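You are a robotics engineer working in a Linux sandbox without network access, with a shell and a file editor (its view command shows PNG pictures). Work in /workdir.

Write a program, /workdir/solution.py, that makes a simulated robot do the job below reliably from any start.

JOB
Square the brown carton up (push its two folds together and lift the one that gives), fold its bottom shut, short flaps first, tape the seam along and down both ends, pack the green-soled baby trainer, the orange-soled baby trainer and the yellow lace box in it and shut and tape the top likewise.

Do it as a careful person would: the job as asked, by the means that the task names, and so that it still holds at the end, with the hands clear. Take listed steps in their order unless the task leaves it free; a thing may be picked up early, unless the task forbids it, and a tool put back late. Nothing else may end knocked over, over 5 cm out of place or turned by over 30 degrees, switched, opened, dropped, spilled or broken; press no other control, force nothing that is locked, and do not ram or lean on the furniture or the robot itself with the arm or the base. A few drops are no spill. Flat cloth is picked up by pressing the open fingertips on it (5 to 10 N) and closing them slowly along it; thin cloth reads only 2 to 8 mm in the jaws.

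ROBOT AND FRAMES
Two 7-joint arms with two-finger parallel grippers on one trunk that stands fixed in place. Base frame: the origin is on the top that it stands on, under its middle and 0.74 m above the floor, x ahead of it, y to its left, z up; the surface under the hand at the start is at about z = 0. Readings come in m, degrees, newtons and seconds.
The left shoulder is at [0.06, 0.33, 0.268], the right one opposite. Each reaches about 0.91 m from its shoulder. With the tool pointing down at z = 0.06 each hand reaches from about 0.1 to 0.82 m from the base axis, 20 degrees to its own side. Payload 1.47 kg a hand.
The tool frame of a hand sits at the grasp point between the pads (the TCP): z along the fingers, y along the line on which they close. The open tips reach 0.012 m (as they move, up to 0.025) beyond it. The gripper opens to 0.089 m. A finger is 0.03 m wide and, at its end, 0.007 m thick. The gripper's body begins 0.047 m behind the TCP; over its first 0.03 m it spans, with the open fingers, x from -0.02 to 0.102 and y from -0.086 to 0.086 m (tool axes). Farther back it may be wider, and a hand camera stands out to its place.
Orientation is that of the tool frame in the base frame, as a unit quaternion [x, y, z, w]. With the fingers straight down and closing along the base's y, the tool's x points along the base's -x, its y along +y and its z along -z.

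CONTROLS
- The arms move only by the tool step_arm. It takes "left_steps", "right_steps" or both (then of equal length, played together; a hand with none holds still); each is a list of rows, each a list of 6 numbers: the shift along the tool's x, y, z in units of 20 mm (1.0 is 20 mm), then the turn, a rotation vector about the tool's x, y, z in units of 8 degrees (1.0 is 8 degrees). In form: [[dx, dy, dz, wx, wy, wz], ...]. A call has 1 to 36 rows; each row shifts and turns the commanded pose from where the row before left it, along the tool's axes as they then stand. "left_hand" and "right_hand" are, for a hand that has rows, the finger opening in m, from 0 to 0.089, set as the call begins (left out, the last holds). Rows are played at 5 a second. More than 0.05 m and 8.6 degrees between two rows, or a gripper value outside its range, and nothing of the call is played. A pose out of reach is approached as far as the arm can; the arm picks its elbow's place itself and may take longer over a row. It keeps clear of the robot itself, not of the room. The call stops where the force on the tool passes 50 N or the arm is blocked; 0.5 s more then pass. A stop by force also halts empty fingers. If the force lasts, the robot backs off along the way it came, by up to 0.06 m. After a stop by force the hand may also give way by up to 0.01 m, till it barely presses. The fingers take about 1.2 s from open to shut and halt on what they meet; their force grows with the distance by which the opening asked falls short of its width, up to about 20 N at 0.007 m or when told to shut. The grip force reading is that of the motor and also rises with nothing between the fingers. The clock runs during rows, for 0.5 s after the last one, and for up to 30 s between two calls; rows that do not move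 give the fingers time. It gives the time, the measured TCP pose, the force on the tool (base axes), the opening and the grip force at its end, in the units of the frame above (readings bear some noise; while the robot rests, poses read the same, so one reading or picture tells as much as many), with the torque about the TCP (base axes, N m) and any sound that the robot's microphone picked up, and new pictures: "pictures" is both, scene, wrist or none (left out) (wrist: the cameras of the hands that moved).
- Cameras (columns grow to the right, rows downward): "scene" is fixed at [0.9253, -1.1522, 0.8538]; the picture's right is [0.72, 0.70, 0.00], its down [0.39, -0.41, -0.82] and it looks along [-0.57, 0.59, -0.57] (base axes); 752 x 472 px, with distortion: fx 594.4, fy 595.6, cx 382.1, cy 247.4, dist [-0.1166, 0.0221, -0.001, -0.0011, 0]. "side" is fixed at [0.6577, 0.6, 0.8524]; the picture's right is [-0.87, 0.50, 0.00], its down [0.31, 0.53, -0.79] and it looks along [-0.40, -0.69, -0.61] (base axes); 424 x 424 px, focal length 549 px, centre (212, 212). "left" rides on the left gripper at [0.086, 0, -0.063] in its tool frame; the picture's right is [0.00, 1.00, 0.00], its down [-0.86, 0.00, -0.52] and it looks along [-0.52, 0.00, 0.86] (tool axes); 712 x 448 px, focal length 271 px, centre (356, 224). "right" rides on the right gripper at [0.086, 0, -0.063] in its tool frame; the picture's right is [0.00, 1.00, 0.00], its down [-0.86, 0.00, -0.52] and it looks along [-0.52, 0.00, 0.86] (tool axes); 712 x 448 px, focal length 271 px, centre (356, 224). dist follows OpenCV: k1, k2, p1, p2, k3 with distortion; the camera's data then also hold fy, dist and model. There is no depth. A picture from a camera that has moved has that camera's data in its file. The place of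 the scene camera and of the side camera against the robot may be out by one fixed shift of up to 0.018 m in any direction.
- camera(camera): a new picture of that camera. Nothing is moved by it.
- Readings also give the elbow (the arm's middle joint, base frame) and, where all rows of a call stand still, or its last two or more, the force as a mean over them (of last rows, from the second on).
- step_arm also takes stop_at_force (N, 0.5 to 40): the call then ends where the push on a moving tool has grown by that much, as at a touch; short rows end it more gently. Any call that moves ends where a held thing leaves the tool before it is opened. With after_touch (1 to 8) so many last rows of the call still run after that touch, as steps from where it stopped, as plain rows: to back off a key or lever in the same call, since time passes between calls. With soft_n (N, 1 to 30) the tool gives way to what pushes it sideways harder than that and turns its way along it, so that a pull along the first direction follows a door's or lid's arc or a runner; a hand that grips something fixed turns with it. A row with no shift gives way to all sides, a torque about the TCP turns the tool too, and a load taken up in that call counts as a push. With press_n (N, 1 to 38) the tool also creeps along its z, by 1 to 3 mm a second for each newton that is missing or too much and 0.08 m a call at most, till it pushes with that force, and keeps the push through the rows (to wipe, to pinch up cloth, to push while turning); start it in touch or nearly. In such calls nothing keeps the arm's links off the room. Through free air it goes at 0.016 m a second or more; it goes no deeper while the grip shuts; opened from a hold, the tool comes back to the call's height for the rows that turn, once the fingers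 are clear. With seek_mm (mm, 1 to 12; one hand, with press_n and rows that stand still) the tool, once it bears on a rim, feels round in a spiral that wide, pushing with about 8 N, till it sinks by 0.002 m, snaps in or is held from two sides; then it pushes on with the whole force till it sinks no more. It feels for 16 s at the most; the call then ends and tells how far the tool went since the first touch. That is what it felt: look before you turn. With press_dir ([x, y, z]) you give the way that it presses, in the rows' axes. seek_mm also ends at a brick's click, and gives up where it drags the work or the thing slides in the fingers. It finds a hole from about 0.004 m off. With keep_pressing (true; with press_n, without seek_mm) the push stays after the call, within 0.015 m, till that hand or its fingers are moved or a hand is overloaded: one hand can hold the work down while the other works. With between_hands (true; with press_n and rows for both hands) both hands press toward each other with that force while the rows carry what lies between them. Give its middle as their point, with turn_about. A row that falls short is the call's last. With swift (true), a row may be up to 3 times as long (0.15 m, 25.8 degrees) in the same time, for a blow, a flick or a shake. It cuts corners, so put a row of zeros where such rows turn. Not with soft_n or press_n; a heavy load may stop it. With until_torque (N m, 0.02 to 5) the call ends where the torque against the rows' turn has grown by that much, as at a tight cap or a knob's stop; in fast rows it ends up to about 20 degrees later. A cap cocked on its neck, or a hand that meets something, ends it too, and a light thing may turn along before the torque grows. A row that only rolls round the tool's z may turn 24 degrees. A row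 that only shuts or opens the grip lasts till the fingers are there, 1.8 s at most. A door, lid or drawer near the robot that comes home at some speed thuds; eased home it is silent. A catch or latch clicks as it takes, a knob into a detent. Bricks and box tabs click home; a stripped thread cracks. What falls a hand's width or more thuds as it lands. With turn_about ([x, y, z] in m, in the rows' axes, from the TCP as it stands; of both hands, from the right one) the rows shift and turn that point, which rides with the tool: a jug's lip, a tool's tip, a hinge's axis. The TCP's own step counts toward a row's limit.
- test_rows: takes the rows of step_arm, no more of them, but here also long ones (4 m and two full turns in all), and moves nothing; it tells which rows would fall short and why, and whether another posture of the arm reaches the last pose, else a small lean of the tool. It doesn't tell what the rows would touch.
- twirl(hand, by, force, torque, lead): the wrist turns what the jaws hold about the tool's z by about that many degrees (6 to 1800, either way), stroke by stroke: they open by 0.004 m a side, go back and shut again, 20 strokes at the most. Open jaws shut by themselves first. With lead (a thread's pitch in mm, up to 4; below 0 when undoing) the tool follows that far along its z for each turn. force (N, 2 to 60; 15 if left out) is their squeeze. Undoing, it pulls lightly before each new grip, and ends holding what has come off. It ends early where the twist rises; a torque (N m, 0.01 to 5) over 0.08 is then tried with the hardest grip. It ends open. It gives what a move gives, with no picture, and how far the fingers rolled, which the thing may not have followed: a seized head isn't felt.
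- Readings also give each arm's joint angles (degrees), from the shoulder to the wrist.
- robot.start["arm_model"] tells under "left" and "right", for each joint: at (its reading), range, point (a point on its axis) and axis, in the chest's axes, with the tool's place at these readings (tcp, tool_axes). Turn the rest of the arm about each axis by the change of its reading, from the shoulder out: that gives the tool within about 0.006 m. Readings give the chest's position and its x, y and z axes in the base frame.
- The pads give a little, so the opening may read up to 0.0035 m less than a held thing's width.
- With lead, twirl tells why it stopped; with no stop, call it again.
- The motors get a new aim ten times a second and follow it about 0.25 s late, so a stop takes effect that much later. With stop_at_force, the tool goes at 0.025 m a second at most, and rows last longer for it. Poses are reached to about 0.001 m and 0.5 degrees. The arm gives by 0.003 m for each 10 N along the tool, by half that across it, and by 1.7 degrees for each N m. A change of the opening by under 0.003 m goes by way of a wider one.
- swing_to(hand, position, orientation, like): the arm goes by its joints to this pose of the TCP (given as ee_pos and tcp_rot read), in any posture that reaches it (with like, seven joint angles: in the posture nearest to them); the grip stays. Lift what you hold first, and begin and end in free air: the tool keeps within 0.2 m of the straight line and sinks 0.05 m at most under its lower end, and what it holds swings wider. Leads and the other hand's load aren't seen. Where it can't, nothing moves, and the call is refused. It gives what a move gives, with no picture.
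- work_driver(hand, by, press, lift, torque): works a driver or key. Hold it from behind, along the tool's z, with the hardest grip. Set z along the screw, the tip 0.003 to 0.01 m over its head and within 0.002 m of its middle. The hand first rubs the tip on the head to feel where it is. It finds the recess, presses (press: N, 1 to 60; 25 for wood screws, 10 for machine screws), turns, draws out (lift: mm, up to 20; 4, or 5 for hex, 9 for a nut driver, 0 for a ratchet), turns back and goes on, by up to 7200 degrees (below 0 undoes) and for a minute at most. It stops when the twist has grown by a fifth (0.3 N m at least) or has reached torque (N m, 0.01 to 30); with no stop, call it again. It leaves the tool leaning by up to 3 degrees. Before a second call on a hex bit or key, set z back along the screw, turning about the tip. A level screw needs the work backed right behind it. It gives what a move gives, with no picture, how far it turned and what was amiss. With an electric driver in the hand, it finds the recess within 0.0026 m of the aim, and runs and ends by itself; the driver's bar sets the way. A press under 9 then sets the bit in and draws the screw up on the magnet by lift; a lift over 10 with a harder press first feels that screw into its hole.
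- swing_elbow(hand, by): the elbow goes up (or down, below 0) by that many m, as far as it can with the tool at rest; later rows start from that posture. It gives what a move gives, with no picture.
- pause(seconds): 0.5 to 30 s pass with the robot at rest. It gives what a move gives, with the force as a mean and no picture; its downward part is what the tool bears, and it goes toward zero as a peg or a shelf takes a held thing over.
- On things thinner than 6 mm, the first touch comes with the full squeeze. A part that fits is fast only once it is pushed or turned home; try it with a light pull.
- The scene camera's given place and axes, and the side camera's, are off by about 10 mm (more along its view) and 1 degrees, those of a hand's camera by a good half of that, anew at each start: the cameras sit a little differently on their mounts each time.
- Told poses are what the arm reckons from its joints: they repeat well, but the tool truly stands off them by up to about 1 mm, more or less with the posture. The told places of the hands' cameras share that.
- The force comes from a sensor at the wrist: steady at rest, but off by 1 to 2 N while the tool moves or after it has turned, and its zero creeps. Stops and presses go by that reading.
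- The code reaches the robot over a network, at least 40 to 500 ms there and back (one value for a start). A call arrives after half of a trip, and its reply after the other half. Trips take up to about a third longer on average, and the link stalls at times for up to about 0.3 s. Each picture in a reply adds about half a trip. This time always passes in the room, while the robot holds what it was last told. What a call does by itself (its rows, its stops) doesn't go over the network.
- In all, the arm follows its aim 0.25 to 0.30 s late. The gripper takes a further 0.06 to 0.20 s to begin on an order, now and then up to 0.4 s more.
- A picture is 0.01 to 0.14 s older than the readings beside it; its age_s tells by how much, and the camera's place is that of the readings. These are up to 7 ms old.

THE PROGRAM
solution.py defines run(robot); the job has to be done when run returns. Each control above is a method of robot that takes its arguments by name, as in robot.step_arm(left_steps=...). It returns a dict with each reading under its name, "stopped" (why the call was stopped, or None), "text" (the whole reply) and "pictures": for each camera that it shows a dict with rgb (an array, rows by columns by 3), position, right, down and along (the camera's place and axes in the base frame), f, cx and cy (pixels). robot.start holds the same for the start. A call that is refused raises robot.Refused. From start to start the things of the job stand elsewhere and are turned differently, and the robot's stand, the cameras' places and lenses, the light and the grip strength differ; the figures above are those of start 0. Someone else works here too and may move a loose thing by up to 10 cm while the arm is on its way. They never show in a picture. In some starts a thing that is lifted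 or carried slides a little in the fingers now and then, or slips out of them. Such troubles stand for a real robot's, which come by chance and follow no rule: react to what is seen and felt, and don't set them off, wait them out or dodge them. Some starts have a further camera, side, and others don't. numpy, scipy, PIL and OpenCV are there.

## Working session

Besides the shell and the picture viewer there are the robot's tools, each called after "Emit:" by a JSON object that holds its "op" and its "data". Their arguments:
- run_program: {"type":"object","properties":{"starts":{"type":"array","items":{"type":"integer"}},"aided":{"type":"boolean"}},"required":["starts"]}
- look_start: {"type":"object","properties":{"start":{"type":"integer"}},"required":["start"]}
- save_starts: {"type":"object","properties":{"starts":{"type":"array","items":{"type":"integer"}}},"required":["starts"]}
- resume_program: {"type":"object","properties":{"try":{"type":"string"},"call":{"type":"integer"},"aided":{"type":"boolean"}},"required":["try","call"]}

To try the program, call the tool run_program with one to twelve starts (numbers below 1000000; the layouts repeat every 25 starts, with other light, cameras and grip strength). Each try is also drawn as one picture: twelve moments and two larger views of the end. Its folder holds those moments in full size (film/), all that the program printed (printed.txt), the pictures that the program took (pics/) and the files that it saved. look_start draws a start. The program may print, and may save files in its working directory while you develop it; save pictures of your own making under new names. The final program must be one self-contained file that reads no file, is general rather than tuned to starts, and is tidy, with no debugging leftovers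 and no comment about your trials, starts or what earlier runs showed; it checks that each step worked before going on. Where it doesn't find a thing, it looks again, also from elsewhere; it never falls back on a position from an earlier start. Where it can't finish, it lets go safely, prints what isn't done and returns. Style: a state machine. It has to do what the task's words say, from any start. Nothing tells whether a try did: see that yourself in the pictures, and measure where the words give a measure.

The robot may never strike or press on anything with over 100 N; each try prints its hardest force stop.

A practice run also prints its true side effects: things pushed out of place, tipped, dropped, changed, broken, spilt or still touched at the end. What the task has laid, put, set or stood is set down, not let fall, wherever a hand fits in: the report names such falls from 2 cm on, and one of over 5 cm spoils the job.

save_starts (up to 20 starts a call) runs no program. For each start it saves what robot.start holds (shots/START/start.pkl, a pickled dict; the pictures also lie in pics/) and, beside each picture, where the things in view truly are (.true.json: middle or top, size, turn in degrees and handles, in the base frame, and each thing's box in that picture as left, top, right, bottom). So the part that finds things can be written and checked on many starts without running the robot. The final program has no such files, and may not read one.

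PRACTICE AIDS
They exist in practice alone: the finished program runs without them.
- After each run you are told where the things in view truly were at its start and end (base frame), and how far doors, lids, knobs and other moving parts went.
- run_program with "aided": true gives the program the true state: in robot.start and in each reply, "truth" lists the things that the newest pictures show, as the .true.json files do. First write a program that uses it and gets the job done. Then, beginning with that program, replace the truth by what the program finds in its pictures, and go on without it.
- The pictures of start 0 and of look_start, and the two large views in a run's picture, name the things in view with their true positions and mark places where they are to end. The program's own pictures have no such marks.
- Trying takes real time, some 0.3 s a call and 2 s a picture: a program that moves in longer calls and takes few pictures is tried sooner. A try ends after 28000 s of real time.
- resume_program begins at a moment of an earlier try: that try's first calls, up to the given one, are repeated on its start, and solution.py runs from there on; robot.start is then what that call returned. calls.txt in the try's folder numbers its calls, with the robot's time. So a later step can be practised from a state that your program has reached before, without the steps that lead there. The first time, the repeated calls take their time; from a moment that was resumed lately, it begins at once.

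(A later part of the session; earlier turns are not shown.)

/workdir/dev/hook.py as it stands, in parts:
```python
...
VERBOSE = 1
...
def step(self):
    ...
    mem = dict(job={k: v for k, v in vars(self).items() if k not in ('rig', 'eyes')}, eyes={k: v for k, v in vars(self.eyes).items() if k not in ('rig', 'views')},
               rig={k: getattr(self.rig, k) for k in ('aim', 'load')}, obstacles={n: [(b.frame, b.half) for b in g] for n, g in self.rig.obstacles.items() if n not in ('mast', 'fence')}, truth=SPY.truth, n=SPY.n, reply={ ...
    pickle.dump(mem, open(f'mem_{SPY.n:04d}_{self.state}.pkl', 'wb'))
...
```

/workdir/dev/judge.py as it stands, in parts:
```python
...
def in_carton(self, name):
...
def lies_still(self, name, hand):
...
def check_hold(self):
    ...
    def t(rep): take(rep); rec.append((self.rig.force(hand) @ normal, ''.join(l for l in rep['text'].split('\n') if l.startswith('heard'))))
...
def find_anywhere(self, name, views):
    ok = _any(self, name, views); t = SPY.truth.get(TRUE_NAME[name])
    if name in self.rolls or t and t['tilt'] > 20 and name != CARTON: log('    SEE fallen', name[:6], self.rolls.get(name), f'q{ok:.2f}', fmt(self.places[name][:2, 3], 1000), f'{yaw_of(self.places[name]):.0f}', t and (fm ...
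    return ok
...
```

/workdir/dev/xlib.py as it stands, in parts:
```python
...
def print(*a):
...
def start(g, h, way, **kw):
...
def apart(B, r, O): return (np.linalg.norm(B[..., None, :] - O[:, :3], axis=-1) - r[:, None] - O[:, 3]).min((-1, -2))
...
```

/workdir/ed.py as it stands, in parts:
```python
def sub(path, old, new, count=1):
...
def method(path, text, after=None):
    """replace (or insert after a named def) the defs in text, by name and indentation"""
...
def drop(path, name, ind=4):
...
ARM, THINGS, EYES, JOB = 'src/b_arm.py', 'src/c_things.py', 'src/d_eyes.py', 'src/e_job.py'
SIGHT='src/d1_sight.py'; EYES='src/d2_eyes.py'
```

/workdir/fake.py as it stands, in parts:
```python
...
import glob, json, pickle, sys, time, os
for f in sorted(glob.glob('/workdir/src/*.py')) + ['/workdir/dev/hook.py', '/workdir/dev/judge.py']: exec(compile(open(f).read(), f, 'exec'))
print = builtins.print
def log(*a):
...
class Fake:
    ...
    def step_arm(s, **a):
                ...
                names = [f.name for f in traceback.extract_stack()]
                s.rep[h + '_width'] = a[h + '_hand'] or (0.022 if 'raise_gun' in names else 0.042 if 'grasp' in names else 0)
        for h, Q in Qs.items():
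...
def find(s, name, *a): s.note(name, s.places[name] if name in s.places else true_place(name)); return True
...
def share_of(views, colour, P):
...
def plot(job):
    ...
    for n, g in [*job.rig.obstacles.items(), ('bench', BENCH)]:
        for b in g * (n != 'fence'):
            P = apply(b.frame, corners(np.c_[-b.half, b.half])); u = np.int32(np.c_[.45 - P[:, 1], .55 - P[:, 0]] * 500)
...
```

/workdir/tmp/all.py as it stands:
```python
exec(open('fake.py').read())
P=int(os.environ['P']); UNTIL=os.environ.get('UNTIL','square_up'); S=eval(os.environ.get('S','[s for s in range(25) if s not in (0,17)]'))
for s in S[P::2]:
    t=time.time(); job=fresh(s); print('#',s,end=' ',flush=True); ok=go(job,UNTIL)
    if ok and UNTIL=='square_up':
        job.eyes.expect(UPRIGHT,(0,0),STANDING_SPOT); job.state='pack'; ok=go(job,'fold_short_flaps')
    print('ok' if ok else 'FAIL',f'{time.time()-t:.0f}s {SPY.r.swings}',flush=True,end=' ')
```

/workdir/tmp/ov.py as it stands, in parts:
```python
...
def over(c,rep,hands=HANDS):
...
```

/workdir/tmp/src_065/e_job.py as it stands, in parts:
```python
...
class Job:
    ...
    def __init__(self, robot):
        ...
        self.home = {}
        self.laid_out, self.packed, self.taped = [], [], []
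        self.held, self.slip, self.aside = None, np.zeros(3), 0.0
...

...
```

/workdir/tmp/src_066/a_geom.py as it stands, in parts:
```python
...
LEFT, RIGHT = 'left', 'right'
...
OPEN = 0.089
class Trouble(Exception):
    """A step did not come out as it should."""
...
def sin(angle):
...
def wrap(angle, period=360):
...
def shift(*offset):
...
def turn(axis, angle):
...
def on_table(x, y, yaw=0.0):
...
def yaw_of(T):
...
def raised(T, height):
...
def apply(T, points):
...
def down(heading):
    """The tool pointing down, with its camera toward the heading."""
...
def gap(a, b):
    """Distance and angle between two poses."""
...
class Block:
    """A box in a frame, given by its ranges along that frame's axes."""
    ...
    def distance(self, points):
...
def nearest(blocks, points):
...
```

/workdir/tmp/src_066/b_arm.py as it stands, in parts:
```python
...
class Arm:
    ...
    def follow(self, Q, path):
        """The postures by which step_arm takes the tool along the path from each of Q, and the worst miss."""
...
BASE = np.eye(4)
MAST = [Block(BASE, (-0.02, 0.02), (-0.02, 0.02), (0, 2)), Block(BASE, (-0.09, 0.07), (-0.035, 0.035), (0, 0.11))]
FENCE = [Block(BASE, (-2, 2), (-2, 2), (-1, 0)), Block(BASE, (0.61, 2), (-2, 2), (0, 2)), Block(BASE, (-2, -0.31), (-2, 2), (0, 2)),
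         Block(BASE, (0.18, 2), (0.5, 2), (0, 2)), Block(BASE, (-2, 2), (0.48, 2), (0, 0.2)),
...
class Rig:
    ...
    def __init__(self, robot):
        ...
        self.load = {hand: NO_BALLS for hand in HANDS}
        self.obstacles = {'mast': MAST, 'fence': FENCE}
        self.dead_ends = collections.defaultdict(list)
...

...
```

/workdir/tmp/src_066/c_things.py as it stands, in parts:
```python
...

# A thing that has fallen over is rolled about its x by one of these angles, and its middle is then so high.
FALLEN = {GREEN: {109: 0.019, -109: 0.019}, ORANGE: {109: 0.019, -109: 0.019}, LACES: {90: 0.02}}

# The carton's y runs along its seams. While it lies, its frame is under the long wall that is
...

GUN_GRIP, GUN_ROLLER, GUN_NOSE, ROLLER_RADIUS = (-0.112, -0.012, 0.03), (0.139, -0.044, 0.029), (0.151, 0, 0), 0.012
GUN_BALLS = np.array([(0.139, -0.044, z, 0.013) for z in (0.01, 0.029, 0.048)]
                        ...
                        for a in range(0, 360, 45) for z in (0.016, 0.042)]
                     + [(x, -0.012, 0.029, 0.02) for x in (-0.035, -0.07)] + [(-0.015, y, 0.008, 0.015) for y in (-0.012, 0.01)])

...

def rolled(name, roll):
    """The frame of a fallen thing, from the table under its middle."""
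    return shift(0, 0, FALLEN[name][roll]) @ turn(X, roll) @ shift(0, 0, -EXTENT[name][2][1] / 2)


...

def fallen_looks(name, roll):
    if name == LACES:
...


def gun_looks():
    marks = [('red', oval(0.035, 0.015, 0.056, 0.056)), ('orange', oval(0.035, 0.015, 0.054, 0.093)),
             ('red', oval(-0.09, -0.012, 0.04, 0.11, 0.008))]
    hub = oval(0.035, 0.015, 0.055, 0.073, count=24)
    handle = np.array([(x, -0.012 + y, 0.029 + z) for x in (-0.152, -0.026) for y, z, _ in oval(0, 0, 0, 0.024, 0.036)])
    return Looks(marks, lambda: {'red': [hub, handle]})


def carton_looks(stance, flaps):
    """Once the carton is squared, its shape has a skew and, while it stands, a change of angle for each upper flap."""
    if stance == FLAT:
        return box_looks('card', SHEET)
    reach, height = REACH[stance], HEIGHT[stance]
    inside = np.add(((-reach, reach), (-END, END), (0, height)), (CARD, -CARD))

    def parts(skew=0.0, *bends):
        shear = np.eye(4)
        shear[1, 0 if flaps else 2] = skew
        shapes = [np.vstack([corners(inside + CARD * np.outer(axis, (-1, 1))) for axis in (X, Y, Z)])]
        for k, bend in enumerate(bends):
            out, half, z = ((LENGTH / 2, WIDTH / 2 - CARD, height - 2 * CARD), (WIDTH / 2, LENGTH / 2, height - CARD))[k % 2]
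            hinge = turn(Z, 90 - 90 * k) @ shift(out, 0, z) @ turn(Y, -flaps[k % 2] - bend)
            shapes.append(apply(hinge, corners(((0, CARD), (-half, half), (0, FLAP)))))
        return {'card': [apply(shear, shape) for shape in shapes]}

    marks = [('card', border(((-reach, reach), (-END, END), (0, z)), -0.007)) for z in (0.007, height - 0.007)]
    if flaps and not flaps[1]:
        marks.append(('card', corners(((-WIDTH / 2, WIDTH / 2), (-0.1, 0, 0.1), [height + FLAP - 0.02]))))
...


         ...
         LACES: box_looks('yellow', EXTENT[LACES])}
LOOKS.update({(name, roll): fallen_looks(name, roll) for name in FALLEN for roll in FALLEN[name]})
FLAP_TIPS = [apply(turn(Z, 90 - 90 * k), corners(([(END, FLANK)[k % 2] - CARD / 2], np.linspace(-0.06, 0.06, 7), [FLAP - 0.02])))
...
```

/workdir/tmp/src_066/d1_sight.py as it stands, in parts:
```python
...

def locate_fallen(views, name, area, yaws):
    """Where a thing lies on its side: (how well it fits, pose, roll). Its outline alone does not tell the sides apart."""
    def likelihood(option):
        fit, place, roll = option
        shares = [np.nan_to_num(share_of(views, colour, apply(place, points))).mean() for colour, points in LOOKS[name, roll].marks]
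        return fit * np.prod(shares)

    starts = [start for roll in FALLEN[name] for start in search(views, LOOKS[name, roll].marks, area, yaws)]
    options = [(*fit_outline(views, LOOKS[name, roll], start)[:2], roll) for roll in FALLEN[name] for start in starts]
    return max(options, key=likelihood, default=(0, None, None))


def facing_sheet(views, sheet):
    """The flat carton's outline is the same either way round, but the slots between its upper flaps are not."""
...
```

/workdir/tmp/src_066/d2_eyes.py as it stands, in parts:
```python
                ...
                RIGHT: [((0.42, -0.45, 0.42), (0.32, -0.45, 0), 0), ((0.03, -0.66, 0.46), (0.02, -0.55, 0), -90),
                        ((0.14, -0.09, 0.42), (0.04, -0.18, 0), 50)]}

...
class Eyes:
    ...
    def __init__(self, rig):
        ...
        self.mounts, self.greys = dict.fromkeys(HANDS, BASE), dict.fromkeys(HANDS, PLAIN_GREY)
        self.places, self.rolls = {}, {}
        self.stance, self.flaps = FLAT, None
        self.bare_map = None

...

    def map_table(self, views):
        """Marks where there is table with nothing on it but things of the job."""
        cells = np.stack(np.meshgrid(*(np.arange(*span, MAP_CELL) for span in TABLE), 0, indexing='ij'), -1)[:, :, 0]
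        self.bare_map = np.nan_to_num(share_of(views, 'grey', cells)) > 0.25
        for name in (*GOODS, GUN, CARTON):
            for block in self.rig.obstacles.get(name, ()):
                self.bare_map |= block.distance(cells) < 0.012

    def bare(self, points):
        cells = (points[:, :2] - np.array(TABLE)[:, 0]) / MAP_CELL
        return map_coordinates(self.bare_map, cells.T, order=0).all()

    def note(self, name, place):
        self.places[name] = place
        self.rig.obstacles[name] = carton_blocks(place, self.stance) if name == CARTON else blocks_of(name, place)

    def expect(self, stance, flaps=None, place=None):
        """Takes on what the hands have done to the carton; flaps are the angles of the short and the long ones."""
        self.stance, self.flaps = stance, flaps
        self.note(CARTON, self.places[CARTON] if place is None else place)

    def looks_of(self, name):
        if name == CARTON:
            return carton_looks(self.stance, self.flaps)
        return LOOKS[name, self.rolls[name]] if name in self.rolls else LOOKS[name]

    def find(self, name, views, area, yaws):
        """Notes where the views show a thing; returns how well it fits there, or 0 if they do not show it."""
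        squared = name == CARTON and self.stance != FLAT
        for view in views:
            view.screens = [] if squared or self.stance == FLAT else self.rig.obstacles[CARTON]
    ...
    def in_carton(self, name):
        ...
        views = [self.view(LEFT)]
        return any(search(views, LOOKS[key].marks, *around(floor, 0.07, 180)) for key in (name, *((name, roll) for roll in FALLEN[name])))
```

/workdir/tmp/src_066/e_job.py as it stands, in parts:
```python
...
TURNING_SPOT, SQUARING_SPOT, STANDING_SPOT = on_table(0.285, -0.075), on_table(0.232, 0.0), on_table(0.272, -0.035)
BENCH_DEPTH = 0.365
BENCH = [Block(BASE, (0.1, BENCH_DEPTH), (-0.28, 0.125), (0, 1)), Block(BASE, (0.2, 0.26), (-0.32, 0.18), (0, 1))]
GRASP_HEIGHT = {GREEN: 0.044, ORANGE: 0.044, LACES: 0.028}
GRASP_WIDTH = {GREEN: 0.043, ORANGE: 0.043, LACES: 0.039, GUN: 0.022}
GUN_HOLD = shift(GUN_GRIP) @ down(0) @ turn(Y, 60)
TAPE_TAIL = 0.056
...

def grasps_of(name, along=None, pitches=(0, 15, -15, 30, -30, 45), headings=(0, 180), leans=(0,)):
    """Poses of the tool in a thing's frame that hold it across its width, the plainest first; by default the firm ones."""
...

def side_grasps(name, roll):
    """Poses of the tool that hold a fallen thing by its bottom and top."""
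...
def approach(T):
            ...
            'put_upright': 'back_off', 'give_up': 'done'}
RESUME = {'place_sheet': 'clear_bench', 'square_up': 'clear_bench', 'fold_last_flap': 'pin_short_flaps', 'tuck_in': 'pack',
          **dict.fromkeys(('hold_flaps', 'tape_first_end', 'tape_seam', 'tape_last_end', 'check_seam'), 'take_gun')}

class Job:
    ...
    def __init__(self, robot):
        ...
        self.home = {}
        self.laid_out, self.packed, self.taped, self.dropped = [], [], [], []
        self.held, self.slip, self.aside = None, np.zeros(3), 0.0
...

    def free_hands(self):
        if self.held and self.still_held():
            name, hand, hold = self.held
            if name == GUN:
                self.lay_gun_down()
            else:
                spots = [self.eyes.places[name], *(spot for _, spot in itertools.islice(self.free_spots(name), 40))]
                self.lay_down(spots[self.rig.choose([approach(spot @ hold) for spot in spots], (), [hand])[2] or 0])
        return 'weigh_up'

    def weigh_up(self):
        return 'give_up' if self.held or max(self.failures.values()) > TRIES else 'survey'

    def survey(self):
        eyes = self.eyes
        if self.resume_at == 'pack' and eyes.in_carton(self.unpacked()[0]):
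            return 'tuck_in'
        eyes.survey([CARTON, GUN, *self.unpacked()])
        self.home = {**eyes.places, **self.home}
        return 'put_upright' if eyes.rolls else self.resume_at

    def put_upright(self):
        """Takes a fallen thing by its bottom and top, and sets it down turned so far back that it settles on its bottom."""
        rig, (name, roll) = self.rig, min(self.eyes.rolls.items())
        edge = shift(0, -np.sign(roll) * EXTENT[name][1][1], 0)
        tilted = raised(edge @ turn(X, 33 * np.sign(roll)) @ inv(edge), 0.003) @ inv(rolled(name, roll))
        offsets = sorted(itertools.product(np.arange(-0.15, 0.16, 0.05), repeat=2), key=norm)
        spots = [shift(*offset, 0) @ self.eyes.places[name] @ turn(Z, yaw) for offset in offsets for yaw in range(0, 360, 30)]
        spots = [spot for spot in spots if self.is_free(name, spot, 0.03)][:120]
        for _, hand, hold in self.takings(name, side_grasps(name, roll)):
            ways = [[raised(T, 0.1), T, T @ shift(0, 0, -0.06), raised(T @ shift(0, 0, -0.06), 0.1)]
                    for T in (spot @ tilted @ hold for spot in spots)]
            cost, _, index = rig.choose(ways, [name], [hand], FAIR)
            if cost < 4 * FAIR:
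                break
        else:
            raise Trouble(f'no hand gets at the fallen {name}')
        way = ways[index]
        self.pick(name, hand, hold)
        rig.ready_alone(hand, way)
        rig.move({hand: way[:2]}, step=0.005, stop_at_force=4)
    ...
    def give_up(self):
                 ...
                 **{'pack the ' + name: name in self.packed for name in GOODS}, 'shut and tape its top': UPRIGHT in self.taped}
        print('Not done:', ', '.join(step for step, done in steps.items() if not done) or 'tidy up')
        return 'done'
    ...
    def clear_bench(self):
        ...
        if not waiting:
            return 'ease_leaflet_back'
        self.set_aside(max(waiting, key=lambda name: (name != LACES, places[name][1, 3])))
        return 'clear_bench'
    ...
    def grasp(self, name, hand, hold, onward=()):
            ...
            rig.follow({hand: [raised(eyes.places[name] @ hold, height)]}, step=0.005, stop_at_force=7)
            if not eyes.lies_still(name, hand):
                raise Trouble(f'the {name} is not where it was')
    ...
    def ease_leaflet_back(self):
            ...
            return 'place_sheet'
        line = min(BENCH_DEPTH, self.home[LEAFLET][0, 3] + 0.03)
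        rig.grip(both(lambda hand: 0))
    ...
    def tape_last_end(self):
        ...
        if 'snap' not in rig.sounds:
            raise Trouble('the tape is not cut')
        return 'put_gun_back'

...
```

View /workdir/tmp/m.png

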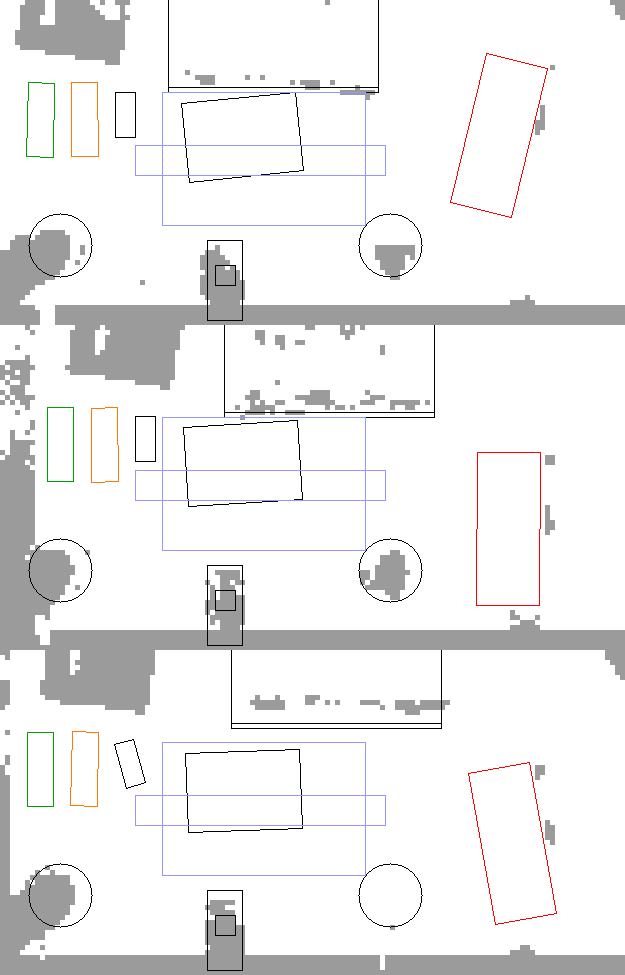

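```bash
cd /workdir && cat ed.py | head -30; python3 - <<'EOF'
from ed import *
sub(THINGS, '''# A thing that has fallen over is rolled about its x by one of these angles, and its middle is then so high.
FALLEN = {GREEN: {109: 0.019, -109: 0.019}, ORANGE: {109: 0.019, -109: 0.019}, LACES: {90: 0.02}}
''', '''# How a thing may lie once it has fallen over: its roll and pitch, the height of its middle, where a hand
# takes it, and by how much that hand has to roll it on for it to settle on its next side.
Tumble = collections.namedtuple('Tumble', 'roll pitch height grip righting')
TRAINER_TUMBLES = [Tumble(109 * side, 0, 0.019, (-0.022, -0.0055 * side, 0.035), -76 * side) for side in (1, -1)]
TUMBLES = {GREEN: TRAINER_TUMBLES, ORANGE: TRAINER_TUMBLES, LACES: [Tumble(90, 0, 0.02, (0, 0, 0.037), -57)],
           GUN: [Tumble(90, -6.3, 0.0404, (0.033, 0, 0.089), -60), Tumble(-90, -21.2, 0.0553, (0.036, 0, 0.088), 60),
                 Tumble(180, -2, 0.027, (-0.046, 0.012, 0.031), 75)]}
''')
sub(THINGS, '''def rolled(name, roll):
    """The frame of a fallen thing, from the table under its middle."""
    return shift(0, 0, FALLEN[name][roll]) @ turn(X, roll) @ shift(0, 0, -EXTENT[name][2][1] / 2)
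''', '''def tumbled(name, tumble):
    """The frame of a fallen thing, from the table under its middle."""
    return raised(turn(Y, tumble.pitch) @ turn(X, tumble.roll), tumble.height) @ shift(0, 0, -EXTENT[name][2][1] / 2)
''')
drop(THINGS,'fallen_looks',0); drop(THINGS,'gun_looks',0)
sub(THINGS,'def carton_looks(', '''def gun_looks():
    marks = [('red', oval(0.035, 0.015, 0.056, 0.056)), ('orange', oval(0.035, 0.015, 0.054, 0.093)),
             ('red', oval(-0.09, -0.012, 0.04, 0.11, 0.008))]
    return Looks(marks, lambda: {'red': [oval(0.035, 0.015, 0.055, 0.073, count=24), gun_handle()]})


def gun_handle():
    return np.array([(x, -0.012 + y, 0.029 + z) for x in (-0.152, -0.026) for y, z, _ in oval(0, 0, 0, 0.024, 0.036)])


def fallen_looks(name, tumble):
    frame, side = tumbled(name, tumble), np.sign(tumble.roll)
    if name == LACES:
        return box_looks('yellow', np.sort(apply(frame, np.transpose(EXTENT[name])).T))
    if name == GUN:
        colour, parts = 'red or orange', [gun_handle(), np.vstack([oval(0.035, 0.015, z, 0.108, count=24) for z in (0.005, 0.053)])]
        marks = [(shade, apply(frame, oval(x, y, 0.029, length, 0.004))) for shade, x, y, length in (
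            ('red', -0.125, -0.012, 0.045), ('red', -0.06, -0.012, 0.045), (colour, 0.035, 0.015, 0.085), (colour, 0.035, 0.055, 0.03))]
    else:
        (colour, parts), _ = LOOKS[name].parts().items()
        marks = [({GREEN: 'green', ORANGE: 'red'}[name], oval(-0.046, 0.009 * side, 0.041, 0.036, 0.006)),
                 ('black', oval(0, 0.028 * side, 0.026, 0.1, 0.002)), (colour, oval(-0.035, -0.018 * side, 0.028, 0.04, 0.006)),
                 (colour[4:], oval(0.055, -0.028 * side, 0.004, 0.02, 0.004))]
    return Looks(marks, lambda: {colour: [apply(frame, part) for part in parts]})


def carton_looks(''')
sub(THINGS,"LOOKS.update({(name, roll): fallen_looks(name, roll) for name in FALLEN for roll in FALLEN[name]})","LOOKS.update({(name, tumble): fallen_looks(name, tumble) for name in TUMBLES for tumble in TUMBLES[name]})")
drop(SIGHT,'locate_fallen',0)
sub(SIGHT,'def facing_sheet(','''def locate_fallen(views, name, area, yaws):
    """Where a thing lies fallen over: (how well it fits, pose, tumble). Its outline alone does not tell the sides apart."""
    def likelihood(option):
        fit, place, tumble = option
        shares = [np.nan_to_num(share_of(views, colour, apply(place, points))).mean() for colour, points in LOOKS[name, tumble].marks]
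        return fit * np.prod(shares)

    starts = [start for tumble in TUMBLES[name] for start in search(views, LOOKS[name, tumble].marks, area, yaws)]
    options = [(*fit_outline(views, LOOKS[name, tumble], start)[:2], tumble) for tumble in TUMBLES[name] for start in starts]
    return max(options, key=likelihood, default=(0, None, None))


def facing_sheet(''')
EOF
cat > tmp/fg.py <<'EOF'
from vis import *
P=int(os.environ['P'])
fs=['060_start21/see_0436','059_start13/see_0618','066_start26/see_0405','066_start41/see_0453','066_start37/see_0018','066_start8/see_0018']
fs=[f'runs/{f}_tape.pkl' if '0018' not in f else sorted(glob.glob('runs/'+f[:-4]+'*_tape.pkl'))[0] for f in fs]+[sorted(glob.glob(f'runs/{r}/see_*_tape.pkl'))[-1] for r in ('060_start21','059_start13','066_start26')]
for f in fs[P::2]:
    vs,m=seen(f); t=m['truth']['red tape gun']
    for v in vs: v.screens=carton_blocks(m['places'][CARTON],m['stance']) if m['stance']!=FLAT else []
    print(f[5:25],len(vs),t['tilt'],fmt(t['centre'],1000),t['yaw'],end=' :: ')
    for k in (GUN,*[(GUN,u) for u in TUMBLES[GUN]]):
        q,T,_=locate(vs,LOOKS[k],TABLE,ALL_YAWS)
        print('-' if T is None else f"q{q:.2f} e{fmt(T[:2,3]-t['centre'][:2],1000)},{wrap(yaw_of(T)-t['yaw']):.0f} m{fmt([np.nan_to_num(share_of(vs,c,apply(T,p))).mean() for c,p in LOOKS[k].marks],10)}",end=' | ')
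    print()
EOF
./par tmp/fg.py
```

```text
def sub(path, old, new, count=1):
    s = open('/workdir/' + path).read()
    assert s.count(old) >= 1, ('missing', path, old[:70])
    assert count != 1 or s.count(old) == 1, ('ambiguous', path, old[:70])
    open('/workdir/' + path, 'w').write(s.replace(old, new))
def method(path, text, after=None):
    """replace (or insert after a named def) the defs in text, by name and indentation"""
    import re
    s = open('/workdir/' + path).read(); text = text.strip('\n'); ind = len(text) - len(text.lstrip(' '))
    def span(name):
        m = list(re.finditer(r'^%sdef %s\(' % (' ' * ind, name), s, re.M))
        if not m: return None
        assert len(m) == 1, name
        e = re.search(r'\n+(?= {0,%d}\S)|\n*\Z' % ind, s[m[0].end():]); return m[0].start(), m[0].end() + e.start()
    for part in re.split(r'\n+(?=%sdef )' % (' ' * ind), text):
        name = re.match(r' *def (\w+)', part)[1]; sp = span(name)
        if sp: s = s[:sp[0]] + part + s[sp[1]:]
        else: e = span(after)[1]; s = s[:e] + ('\n\n' if ind else '\n\n\n') + part + s[e:]
        after = name
    open('/workdir/' + path, 'w').write(s)
def drop(path, name, ind=4):
    import re
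    s = open('/workdir/' + path).read(); m = re.search(r'^%sdef %s\(' % (' ' * ind, name), s, re.M)
    e = re.search(r'\n+(?= {0,%d}\S)|\n*\Z' % ind, s[m.end():]); open('/workdir/' + path, 'w').write(s[:m.start()].rstrip('\n') + s[m.end() + e.start():])
ARM, THINGS, EYES, JOB = 'src/b_arm.py', 'src/c_things.py', 'src/d_eyes.py', 'src/e_job.py'
SIGHT='src/d1_sight.py'; EYES='src/d2_eyes.py'
060_start21/see_0436 10 90 344,-572,49 -105.0 :: - | q0.68 e-3,-3,-0 m10,10,9,10 | q0.83 e-2,1,1 m10,10,9,6 | q0.40 e0,-2,9 m10,10,6,0 | 
066_start26/see_0405 10 90 284,-317,46 89.0 :: - | q0.87 e-1,5,-1 m10,4,9,8 | q0.74 e-0,1,-1 m10,9,9,10 | q0.42 e4,18,2 m10,4,9,0 | 
066_start37/see_0021 10 0 277,-549,29 -13.0 :: q1.00 e0,-5,-0 m10,10,10 | q0.42 e2,19,26 m8,9,10,10 | q0.63 e-3,18,19 m9,9,10,9 | q0.63 e3,8,20 m9,7,10,10 | 
060_start21/see_0614 15 90 344,-572,49 -105.0 :: - | q0.65 e-3,-4,-0 m10,9,7,9 | q0.85 e-1,1,1 m10,10,5,4 | q0.34 e16,-5,14 m10,9,5,6 | 
066_start26/see_0649 15 90 284,-317,46 89.0 :: - | q0.82 e-1,4,-0 m10,5,9,8 | q0.69 e-1,0,-1 m10,9,10,10 | q0.40 e15,2,-2 m10,6,5,0 | 
059_start13/see_0618 10 176 458,-749,27 -113.0 :: q0.37 e-13,8,-17 m4,4,7 | q0.39 e110,90,-80 m0,0,3,0 | q0.55 e-12,19,-15 m10,10,9,10 | q0.70 e4,-3,2 m10,10,8,10 | 
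066_start41/see_0453 10 0 284,-673,29 -55.0 :: q0.98 e-3,-3,0 m10,9,10 | q0.38 e4,9,18 m8,9,9,7 | q0.56 e5,11,15 m10,9,9,10 | q0.59 e9,7,20 m10,5,9,10 | 
066_start8/see_0021_ 10 0 160,-576,29 10.0 :: q0.97 e4,-6,0 m10,9,10 | q0.42 e11,24,30 m7,6,10,9 | q0.53 e1,18,20 m8,8,10,10 | q0.57 e-1,5,23 m8,7,10,8 | 
059_start13/see_0796 15 176 458,-749,27 -113.0 :: q0.37 e-11,8,-17 m3,4,7 | q0.35 e-4,18,-18 m8,9,4,0 | q0.46 e-13,18,-17 m10,10,10,10 | q0.75 e5,-4,2 m10,9,6,10 | 
```

```bash
cd /workdir && python3 - <<'EOF'
from ed import *
sub(THINGS,'''        colour, parts = 'red or orange', [gun_handle(), np.vstack([oval(0.035, 0.015, z, 0.108, count=24) for z in (0.005, 0.053)])]
        marks = [(shade, apply(frame, oval(x, y, 0.029, length, 0.004))) for shade, x, y, length in (
            ('red', -0.125, -0.012, 0.045), ('red', -0.06, -0.012, 0.045), (colour, 0.035, 0.015, 0.085), (colour, 0.035, 0.055, 0.03))]
''','''        colour, drums = 'red or orange', ((0.035, 0.015, 0.108), (*GUN_ROLLER[:2], 2 * ROLLER_RADIUS))
        parts = [gun_handle(), *(np.vstack([oval(x, y, z, size, count=24) for z in (0.005, 0.053)]) for x, y, size in drums)]
        marks = [('red', apply(frame, oval(-0.122, -0.012, 0.029, 0.055, 0.004))), (colour, apply(frame, oval(0.035, 0.015, 0.029, 0.085, 0.004)))]
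''')
EOF
./par tmp/fg.py
```

```text
060_start21/see_0436 10 90 344,-572,49 -105.0 :: - | q0.63 e-1,-1,0 m10,9 | q0.83 e-2,2,1 m10,10 | q0.36 e-7,-0,2 m10,4 | 
066_start26/see_0405 10 90 284,-317,46 89.0 :: - | q0.84 e-1,5,-1 m10,9 | q0.58 e-1,2,-0 m10,9 | q0.40 e5,18,1 m10,9 | 
066_start37/see_0021 10 0 277,-549,29 -13.0 :: q1.00 e0,-5,-0 m10,10,10 | q0.30 e-43,-11,2 m4,6 | q0.50 e-3,18,20 m9,10 | q0.46 e2,8,20 m9,10 | 
060_start21/see_0614 15 90 344,-572,49 -105.0 :: - | q0.56 e-2,-2,-0 m10,7 | q0.83 e-1,2,1 m10,5 | q0.32 e-7,-0,2 m10,4 | 
066_start26/see_0649 15 90 284,-317,46 89.0 :: - | q0.82 e-1,4,-0 m10,9 | q0.51 e-1,1,-1 m10,10 | q0.37 e15,2,-2 m10,5 | 
059_start13/see_0618 10 176 458,-749,27 -113.0 :: q0.37 e-13,8,-17 m4,4,7 | q0.55 e17,-6,1 m10,0 | q0.55 e-12,19,-15 m10,9 | q0.62 e4,-3,2 m10,8 | 
066_start41/see_0453 10 0 284,-673,29 -55.0 :: q0.98 e-3,-3,0 m10,9,10 | q0.39 e-16,-5,4 m9,7 | q0.44 e1,15,14 m9,9 | q0.49 e9,7,19 m10,9 | 
066_start8/see_0021_ 10 0 160,-576,29 10.0 :: q0.97 e4,-6,0 m10,9,10 | q0.29 e-61,-22,18 m3,9 | q0.41 e2,19,24 m8,10 | q0.37 e-36,-43,-3 m5,5 | 
059_start13/see_0796 15 176 458,-749,27 -113.0 :: q0.37 e-11,8,-17 m3,4,7 | q0.47 e20,6,-2 m8,0 | q0.42 e-14,18,-18 m10,10 | q0.65 e5,-4,2 m10,6 | 
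```

```bash
cd /workdir && python3 - <<'EOF'
from ed import *
sub(EYES,"self.places, self.rolls = {}, {}","self.places, self.tumbles = {}, {}")
sub(EYES,"self.bare_map = None","self.bare_map = False")
sub(EYES,"""((0.14, -0.09, 0.42), (0.04, -0.18, 0), 50)]}""","""((0.42, -0.7, 0.44), (0.34, -0.68, 0), -30), ((0.14, -0.09, 0.42), (0.04, -0.18, 0), 50)]}""")
method(EYES,'''
    def map_table(self, views):
        """Marks where table has been seen with nothing on it but things of the job."""
        cells = np.stack(np.meshgrid(*(np.arange(*span, MAP_CELL) for span in TABLE), 0, indexing='ij'), -1)[:, :, 0]
        self.bare_map |= np.nan_to_num(share_of(views, 'grey', cells)) > 0.25
        for name in (*GOODS, GUN, CARTON):
            for block in self.rig.obstacles.get(name, ()):
                self.bare_map |= block.distance(cells) < (0.035 if name == GUN else 0.012)

    def note(self, name, place):
        self.places[name] = place
        frame = place @ tumbled(name, self.tumbles[name]) if name in self.tumbles else place
        self.rig.obstacles[name] = carton_blocks(place, self.stance) if name == CARTON else blocks_of(name, frame)

    def looks_of(self, name):
        if name == CARTON:
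            return carton_looks(self.stance, self.flaps)
        return LOOKS[name, self.tumbles[name]] if name in self.tumbles else LOOKS[name]

    def find_anywhere(self, name, views):
        """As find, for a thing that may be anywhere on the table and may have fallen over."""
        self.tumbles.pop(name, None)
        fit = self.find(name, views, TABLE, ALL_YAWS)
        if fit < 0.75 and name in TUMBLES:
            fallen_fit, place, tumble = locate_fallen(views, name, TABLE, ALL_YAWS)
            if fallen_fit > max(fit, 0.45):
                fit, self.tumbles[name] = fallen_fit, tumble
                self.note(name, place)
        return fit
''')
sub(EYES,"((name, roll) for roll in FALLEN[name])","((name, tumble) for tumble in TUMBLES[name])")
sub(ARM,'''FENCE = [Block(BASE, (-2, 2), (-2, 2), (-1, 0)), Block(BASE, (0.61, 2)''','''TABLE_TOP = Block(BASE, (-2, 2), (-2, 2), (-1, 0))
ARM_FEET = [Block(on_table(0.06, 0.33 * side), (-0.05, 0.05), (-0.05, 0.05), (0, 1)) for side in (1, -1)]
FENCE = [Block(BASE, (0.61, 2)''')
sub(ARM,"{'mast': MAST, 'fence': FENCE}","{'table': [TABLE_TOP], 'mast': MAST, 'fence': FENCE}")
sub(JOB,"GRASP_WIDTH = {GREEN: 0.043, ORANGE: 0.043, LACES: 0.039, GUN: 0.022}\n","")
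sub(JOB,"BENCH_DEPTH = 0.365\n","GUN_SPOT = on_table(0.19, -0.57, 15)\nBENCH_DEPTH = 0.365\n")
drop(JOB,'side_grasps',0)
method(JOB,'''
def grasps_at(point, lean=0):
    return [shift(point) @ turn(X, lean) @ shift(0, 0, 0.012 * abs(sin(pitch))) @ down(heading) @ turn(Y, pitch)
            for pitch in (0, 20, -20, 40, -40) for heading in (0, 180)]

def balls_of(name, pose):
    if name == GUN:
        return np.c_[apply(pose, GUN_BALLS[:, :3]), GUN_BALLS[:, 3]]
    along, across, up = EXTENT[name]
    radius = max(across[1], up[1] / 2)
    centres = [(x, 0, up[1] / 2) for x in np.linspace(along[0] + radius, along[1] - radius, 4)]
    return np.c_[apply(pose, centres), np.full(4, radius)]
''',after='grasps_of')
sub(THINGS,"for x in (-0.035, -0.07)]","for x in (-0.035, -0.07, -0.105, -0.14)]")
sub(JOB,"self.laid_out, self.packed, self.taped, self.dropped = [], [], [], []","self.laid_out, self.packed, self.taped = [], [], []")
sub(JOB,"""'tuck_in': 'pack',
          **dict.fromkeys(('hold_flaps', 'tape_first_end', 'tape_seam', 'tape_last_end', 'check_seam'), 'take_gun')}""","""'tuck_in': 'pack',
          'tape_last_end': 'put_gun_down', **dict.fromkeys(('hold_flaps', 'tape_first_end', 'tape_seam', 'check_seam'), 'take_gun')}""")
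drop(JOB,'raise_gun'); drop(JOB,'put_gun_back')
method(JOB,'''
    def free_hands(self):
        if self.held and self.still_held():
            name, hand, hold = self.held
            if hold is GUN_HOLD:
                self.lay_gun_down()
            else:
                spots = [self.eyes.places[name], *self.spots_near(name, self.eyes.places[name])]
                self.lay_down(spots[self.rig.choose([approach(spot @ hold) for spot in spots], (), [hand])[2] or 0])
        return 'weigh_up'

    def survey(self):
        eyes = self.eyes
        if self.resume_at == 'pack' and eyes.in_carton(self.unpacked()[0]):
            return 'tuck_in'
        eyes.survey([CARTON, GUN, *self.unpacked()])
        return 'put_upright' if eyes.tumbles else self.resume_at

    def put_upright(self):
        """Picks a fallen thing up, and sets it down rolled so far that it settles on its next side."""
        rig, (name, tumble) = self.rig, min(self.eyes.tumbles.items())
        rolled = turn(X, tumble.righting) @ shift(0, 0, -tumble.height)
        balls = balls_of(name, rolled @ tumbled(name, tumble))
        rolled = raised(rolled, np.max(balls[:, 3] - balls[:, 2]))
        spots = self.spots_near(name, GUN_SPOT if name == GUN else self.eyes.places[name])

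        def way_to(spot, hold):
            T = spot @ rolled @ hold
            away = shift(-T[:3, 2] * (0.075, 0.075, 0.04)) @ T
            return [raised(T, 0.1), T, away, raised(away, 0.12)]

        hand, hold, spot = self.easiest_carry(name, grasps_at(tumble.grip, wrap(tumble.roll, 90)), spots, way_to)
        way = way_to(spot, hold)
        self.pick(name, hand, hold)
        rig.ready_alone(hand, way)
        rig.move({hand: way[:2]}, step=0.005, stop_at_force=4)
        self.let_go(rig.width(hand) + 0.016)
        self.eyes.note(name, spot)
        rig.follow({hand: way[2:]}, step=0.006)
        return 'survey'

    def others(self, name):
        return ARM_FEET + [block for other, group in self.rig.obstacles.items() if other not in (name, 'table') for block in group]

    def opening(self, name):
        return 0.079 if name in self.eyes.tumbles else 0.066

    def easiest_carry(self, name, holds, spots, way_to):
        """Which hand takes a thing by which of the holds to which of the spots, the earlier the better."""
        for _, hand, hold in self.takings(name, holds):
            cost, _, index = self.rig.choose([way_to(spot, hold) for spot in spots], [name], [hand], FAIR)
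            if cost < 5 * FAIR:
                return hand, hold, spots[index]
        raise Trouble(f'no hand gets at the {name}')

    def take_hold(self, name, hand, hold):
        rig, eyes = self.rig, self.eyes
        self.home.setdefault(name, eyes.places[name])
        rig.grip({hand: 0})
        self.held, rig.load[hand] = (name, hand, hold), balls_of(name, inv(hold) @ eyes.attitude(name))
        self.check_hold()
        del rig.obstacles[name]

    def still_held(self):
        if self.rig.width(self.held[1]) < 0.015:
            self.let_go(OPEN)
        return bool(self.held)

    def spots_near(self, name, place, yaws=range(0, 360, 30)):
        offsets = sorted(itertools.product(np.arange(-0.15, 0.16, 0.05), repeat=2), key=norm)
        spots = (shift(*offset, 0) @ place @ turn(Z, yaw) for offset in offsets for yaw in yaws)
        return [spot for spot in spots if self.is_free(name, spot, 0.03)][:120]

    def easiest_lift(self, place, hold=GUN_HOLD):
        """The cost, and the way in the lying gun's frame, of raising it clear of everything with the right hand."""
        def room(T):
            return nearest(self.others(GUN), apply(place @ T, GUN_BALLS[:, :3]))

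        lifts = [gun_lift(back, aside) for back in (0, 0.1, 0.2) for aside in (0, -0.06, 0.06)]
        ways = [[raised(hold, 0.09), *(lift @ hold)] for lift in np.array(lifts) if min(map(room, lift)) > min(room(BASE) - 0.005, 0.04)]
        cost, hand, index = self.rig.choose([list(place @ way) for way in ways], [GUN], [RIGHT], FAIR)
        return cost, ways[index] if hand else None

    def carry_gun(self, spots):
        """Carries the gun level, by its handle, to the first of the spots that is easy to get to."""
        holds = [hold for hold in grasps_at(GUN_NECK) if hold[0, 2] > -0.1]
        hand, hold, spot = self.easiest_carry(GUN, holds, spots, lambda spot, hold: approach(spot @ hold))
        self.pick(GUN, hand, hold)
        self.lay_down(spot)

    def make_gun_handy(self):
        """Moves the gun if it lies on the bench or is awkward to raise."""
        place = self.eyes.places[GUN]
        if nearest(BENCH, footprint(GUN, place)) < 0.02 or self.easiest_lift(place)[0] > 3 * FAIR:
            self.carry_gun(self.spots_near(GUN, GUN_SPOT, [0]))

    def lay_gun_ready(self):
        self.make_gun_handy()
        return 'ease_leaflet_back'

    def take_gun(self):
        rig, eyes, hand = self.rig, self.eyes, RIGHT
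        self.make_gun_handy()
        self.centred_carton()
        rig.grip({hand: 0.055})
        lift = self.gun_way(GUN_HOLD)
        rig.ready_alone(hand, list(eyes.places[GUN] @ lift), [GUN])
        way = eyes.spot(GUN, hand) @ lift
        rig.follow({hand: way[:2]}, step=0.005, stop_at_force=10)
        self.take_hold(GUN, hand, GUN_HOLD)
        self.slip, self.aside = np.zeros(3), 0.0
        rig.follow({hand: way[2:]}, settle=2)
        self.check_gun()
        return 'hold_flaps'

    def gun_way(self, hold):
        way = self.easiest_lift(self.eyes.places[GUN], hold)[1]
        if way is None:
            raise Trouble('the right hand does not get at the place of the tape gun')
        return way

    def lay_gun_down(self):
        rig, hand, place = self.rig, RIGHT, self.eyes.places[GUN]
        way = list(place @ self.gun_way(shift(-self.slip[0], 0, 0) @ GUN_HOLD))[::-1]
        rig.ready_alone(hand, way)
        self.check_hold()
        rig.follow({hand: way[:-1]}, step=0.015, settle=1)
        self.let_go(0.055)
        self.eyes.note(GUN, place)
        rig.follow({hand: way[-1:]})
        self.eyes.spot(GUN, hand)

    def put_gun_down(self):
        if self.held:
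            self.lay_gun_down()
        elif self.eyes.stance == INVERTED:
            self.make_gun_handy()
        return 'check_seam'

    def check_seam(self):
        if not self.eyes.seam_taped():
            raise Trouble('the tape does not run along the seam and down both ends')
        self.taped.append(self.eyes.stance)
        return 'lay_on_side' if self.eyes.stance == INVERTED else 'put_gun_back'

    def put_gun_back(self):
        if np.all(np.less(gap(self.eyes.places[GUN], self.home[GUN]), (0.03, 15))):
            return 'done'
        self.carry_gun([self.home[GUN]])
        return 'put_gun_back'
''')
method(EYES,'''
    def attitude(self, name):
        return tumbled(name, self.tumbles[name]) if name in self.tumbles else BASE

    def note(self, name, place):
        self.places[name] = place
        self.rig.obstacles[name] = carton_blocks(place, self.stance) if name == CARTON else blocks_of(name, place @ self.attitude(name))
''',after='bare')
sub(JOB,"""            raise Trouble('the tape is not cut')
        return 'put_gun_back'""","""            raise Trouble('the tape is not cut')
        return 'put_gun_down'""")
sub(JOB,"""            return 'ease_leaflet_back'
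        self.set_aside""","""            return 'lay_gun_ready'
        self.set_aside""")
sub(JOB,"self.home[LEAFLET][0, 3]","self.home.setdefault(LEAFLET, leaflet)[0, 3]")
sub(JOB,"if not eyes.lies_still(name, hand):","if name in GOODS and not eyes.lies_still(name, hand):")
sub(JOB,"or 'tidy up')","or 'put the tape gun back')")
sub(THINGS,"GUN_GRIP, GUN_ROLLER, GUN_NOSE, ROLLER_RADIUS = (-0.112, -0.012, 0.03), (0.139, -0.044, 0.029), (0.151, 0, 0), 0.012","GUN_GRIP, GUN_NECK, GUN_NOSE = (-0.112, -0.012, 0.03), (-0.046, -0.012, 0.031), (0.151, 0, 0)\nGUN_ROLLER, ROLLER_RADIUS = (0.139, -0.044, 0.029), 0.012")
sub('dev/judge.py','self.rolls','self.tumbles',2); sub('dev/judge.py',"self.tumbles.get(name), f'q{ok:.2f}'","self.tumbles.get(name, [None])[0], f'q{ok:.2f}'")
sub('fake.py',"'raise_gun' in names","'take_gun' in names and 'grasp' not in names")
sub('fake.py',"(n != 'fence')","(n not in ('fence', 'table'))")
sub('dev/hook.py',"('mast', 'fence')","('mast', 'fence', 'table')")
EOF
grep -n "rolls\b\|FALLEN\|rolled(" src/*.py; cat tmp/pu.py; S="[12,37%25+1]" UNTIL=done T=560 ./par tmp/all.py | sed 's/# /\n#/g' | cut -c1-200
```

```text
src/b_arm.py:85:        rolls = np.arange(-170, 171, 5.0)
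src/b_arm.py:86:        q7 = np.radians(np.tile(rolls, 2)) * self.sense[6]
src/b_arm.py:96:        q5[len(rolls):] = np.pi - q5[len(rolls):]
exec(open('fake.py').read())
P=int(os.environ['P']); rng=np.random.default_rng(P+int(os.environ.get('SEED',0)))
for k in range(int(os.environ.get('K',5))):
    job=recall('065_start'+('21','23')[P],'pack',1); e=job.eyes; e.rolls={}
    while 1:
        T=on_table(rng.uniform(.2,.42),rng.uniform(.1,.3),rng.uniform(0,360))
        if nearest(job.others(ORANGE),footprint(ORANGE,T))>0.002: break
    e.note(ORANGE,T); e.rolls[ORANGE]=int(rng.choice([109,-109])); job.state='put_upright'; t=time.time()
    print('#',fmt(T[:2,3],100),round(yaw_of(T)),e.rolls[ORANGE],f'gap{nearest(job.others(ORANGE),footprint(ORANGE,T))*1e3:.0f}',end=' '); ok=go(job,'survey'); print(ok,fmt(e.places[ORANGE][:2,3],100),round(yaw_of(e.places[ORANGE])),f'{time.time()-t:.0f}s',end=' ')
    if ok: e.rolls={}; job.state='pack'; print(go(job,'tuck_in'))

#12 gLp-30>31,37,180 oLp-30>31,29,0 lRp-0>32,21,-180 tRp-0>19,-57,15     plan between_hands 8.1 mut 177 | l 26,-50,17,157,21,61,120 o/r 71,17 lim 15 | r 82,-82,-35,161,-38,85,160 o/r 68,35 lim 10
lLp-8oLp-18gLp20tRp40    plan lay_down 6.8 mut 412 | r -4,-50,-61,156,152,-26,150 o/r 91,63 lim 20
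    route r none 5s -69,-21,-29,157,31,61,-130 > -4,-50,-61,156,152,-26,150 102,101,92,44,433,412 27
    plan lay_down 7.1 mut 408 | r -23,-25,-69,158,-145,-28,70 o/r 91,63 lim 21
>28,-55,-13 ok 25s 160 
#13 oRp-15>31,33,0 gRp-0>31,25,180 lRp-30>32,17,-180     plan between_hands 6.7 mut 177 | l 26,-50,17,157,21,61,120 o/r 71,75 lim 15 | r 82,-82,-35,161,-38,85,160 o/r 68,52 lim 10
lLp-8oLp-18gLp20ok 21s 147 
```

```bash
cd /workdir && python3 - <<'EOF'
from ed import *
method(JOB,'''
    def easiest_carry(self, name, holds, spots, way_to):
        """Which hand takes a thing by which of the holds to which of the spots, the earlier the better."""
        limit, best = TOO_AWKWARD, None
        for taking_cost, hand, hold in self.takings(name, holds):
            if taking_cost + FAIR < limit:
                cost, _, index = self.rig.choose([way_to(spot, hold) for spot in spots], [name], [hand], FAIR)
                if taking_cost + cost < limit:
                    limit, best = taking_cost + cost, (hand, hold, spots[index])
        if not best:
            raise Trouble(f'no hand gets at the {name}')
        return best
''')
sub(JOB,"""        holds = [hold for hold in grasps_at(GUN_NECK) if hold[0, 2] > -0.1]
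""","""        holds = [hold for hold in grasps_at(GUN_NECK) if hold[0, 2] > -0.4]
""")
EOF
S="[12,6]" UNTIL=done T=560 ./par tmp/all.py | sed 's/# /\n#/g' | cut -c1-200
cat > dev/drops.py <<'EOF'
MAX_STEPS=200; VERBOSE=1
def recover(job, resume, stop):
    global STOP_AT
    job.visits.clear(); job.failures.clear(); job.failures['x'] = 0; job.state, job.resume_at, STOP_AT = 'back_off', resume, stop; job.run()
def main(job):
    global STOP_AT, TRIES
    TRIES = 2
    rig, eyes = job.rig, job.eyes; rng = np.random.default_rng(int(rig.robot.start['pictures']['left']['rgb'].sum()))
    STOP_AT = 'ease_leaflet_back'; job.run(); job.centred_carton = lambda: None
    for name in (GUN, ORANGE, GUN, [GREEN, LACES][rng.integers(2)]):
        log('#### drop', name)
        try:
            if name == GUN:
                job.take_gun(); lean = rng.uniform(-15, 50); h = rng.uniform(.02, .12)
                T = shift(rng.uniform(.24, .3), -.55 + .15 * sin(lean), h) @ turn(Y, rng.uniform(-3, 12)) @ turn(X, lean) @ turn(Y, 90) @ shift(-np.array(GUN_ROLLER)) @ GUN_HOLD
                rig.ready({RIGHT: [raised(T, .05), T]}); rig.follow({RIGHT: [T]}); job.let_go(OPEN)
                recover(job, 'put_gun_back', None)
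            else:
                _, hand, hold = job.easiest_hold(name, eyes.places[name], grasps_of(name), [LEFT]); job.pick(name, hand, hold)
                T = shift(rng.uniform(.28, .34), rng.uniform(.1, .16), .13) @ turn(Z, yaw_of(eyes.places[name]) + rng.uniform(-40, 40)) @ turn(X, rng.choice([-48, 48])) @ hold
                rig.ready({hand: [T]}); job.let_go(OPEN)
                recover(job, 'clear_bench', 'lay_gun_ready')
        except Trouble as e: log('EXC test', e)
        if eyes.tumbles: break
EOF
./mk judge drops
```

```text
#12 gLp-30>31,37,180 oLp-30>31,29,0 lRp-0>32,21,-180 tRp-20>19,-57,15     plan between_hands 8.1 mut 177 | l 26,-50,17,157,21,61,120 o/r 71,17 lim 15 | r 82,-82,-35,161,-38,85,160 o/r 68,35 lim 10
lLp-8oLp-18gLp20tRp20>28,-55,-13 ok 19s 156 
#6 gLp30l-20DRAG>24,26,94 gLp30>31,37,180 oLp-30>31,29,0 lRp-15l0DRAG>11,18,-134 lRp-15>32,21,-180     plan between_hands 6.7 mut 177 | l 26,-50,17,157,21,61,120 o/r 71,49 lim 15 | r 82,-82,-35,161,-3
    plan take_gun 4.6 mut 272 | r -65,-97,-101,168,-44,82,-80 o/r 75,21 lim 13
    plan between_hands 6.4 mut 177 | l 23,-42,12,151,21,65,115 o/r 91,55 lim 21 | r -0,-53,19,154,27,76,95 o/r 74,9 lim 17
    plan between_hands 7.2 mut 177 | l 25,-39,10,151,19,63,115 o/r 94,66 lim 22 | r 0,-49,18,154,27,73,95 o/r 77,7 lim 18
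lLp-8oLp-18gLp20    plan take_gun 4.6 mut 272 | r -65,-97,-101,168,-44,82,-80 o/r 75,21 lim 13
ok 45s 151 
```

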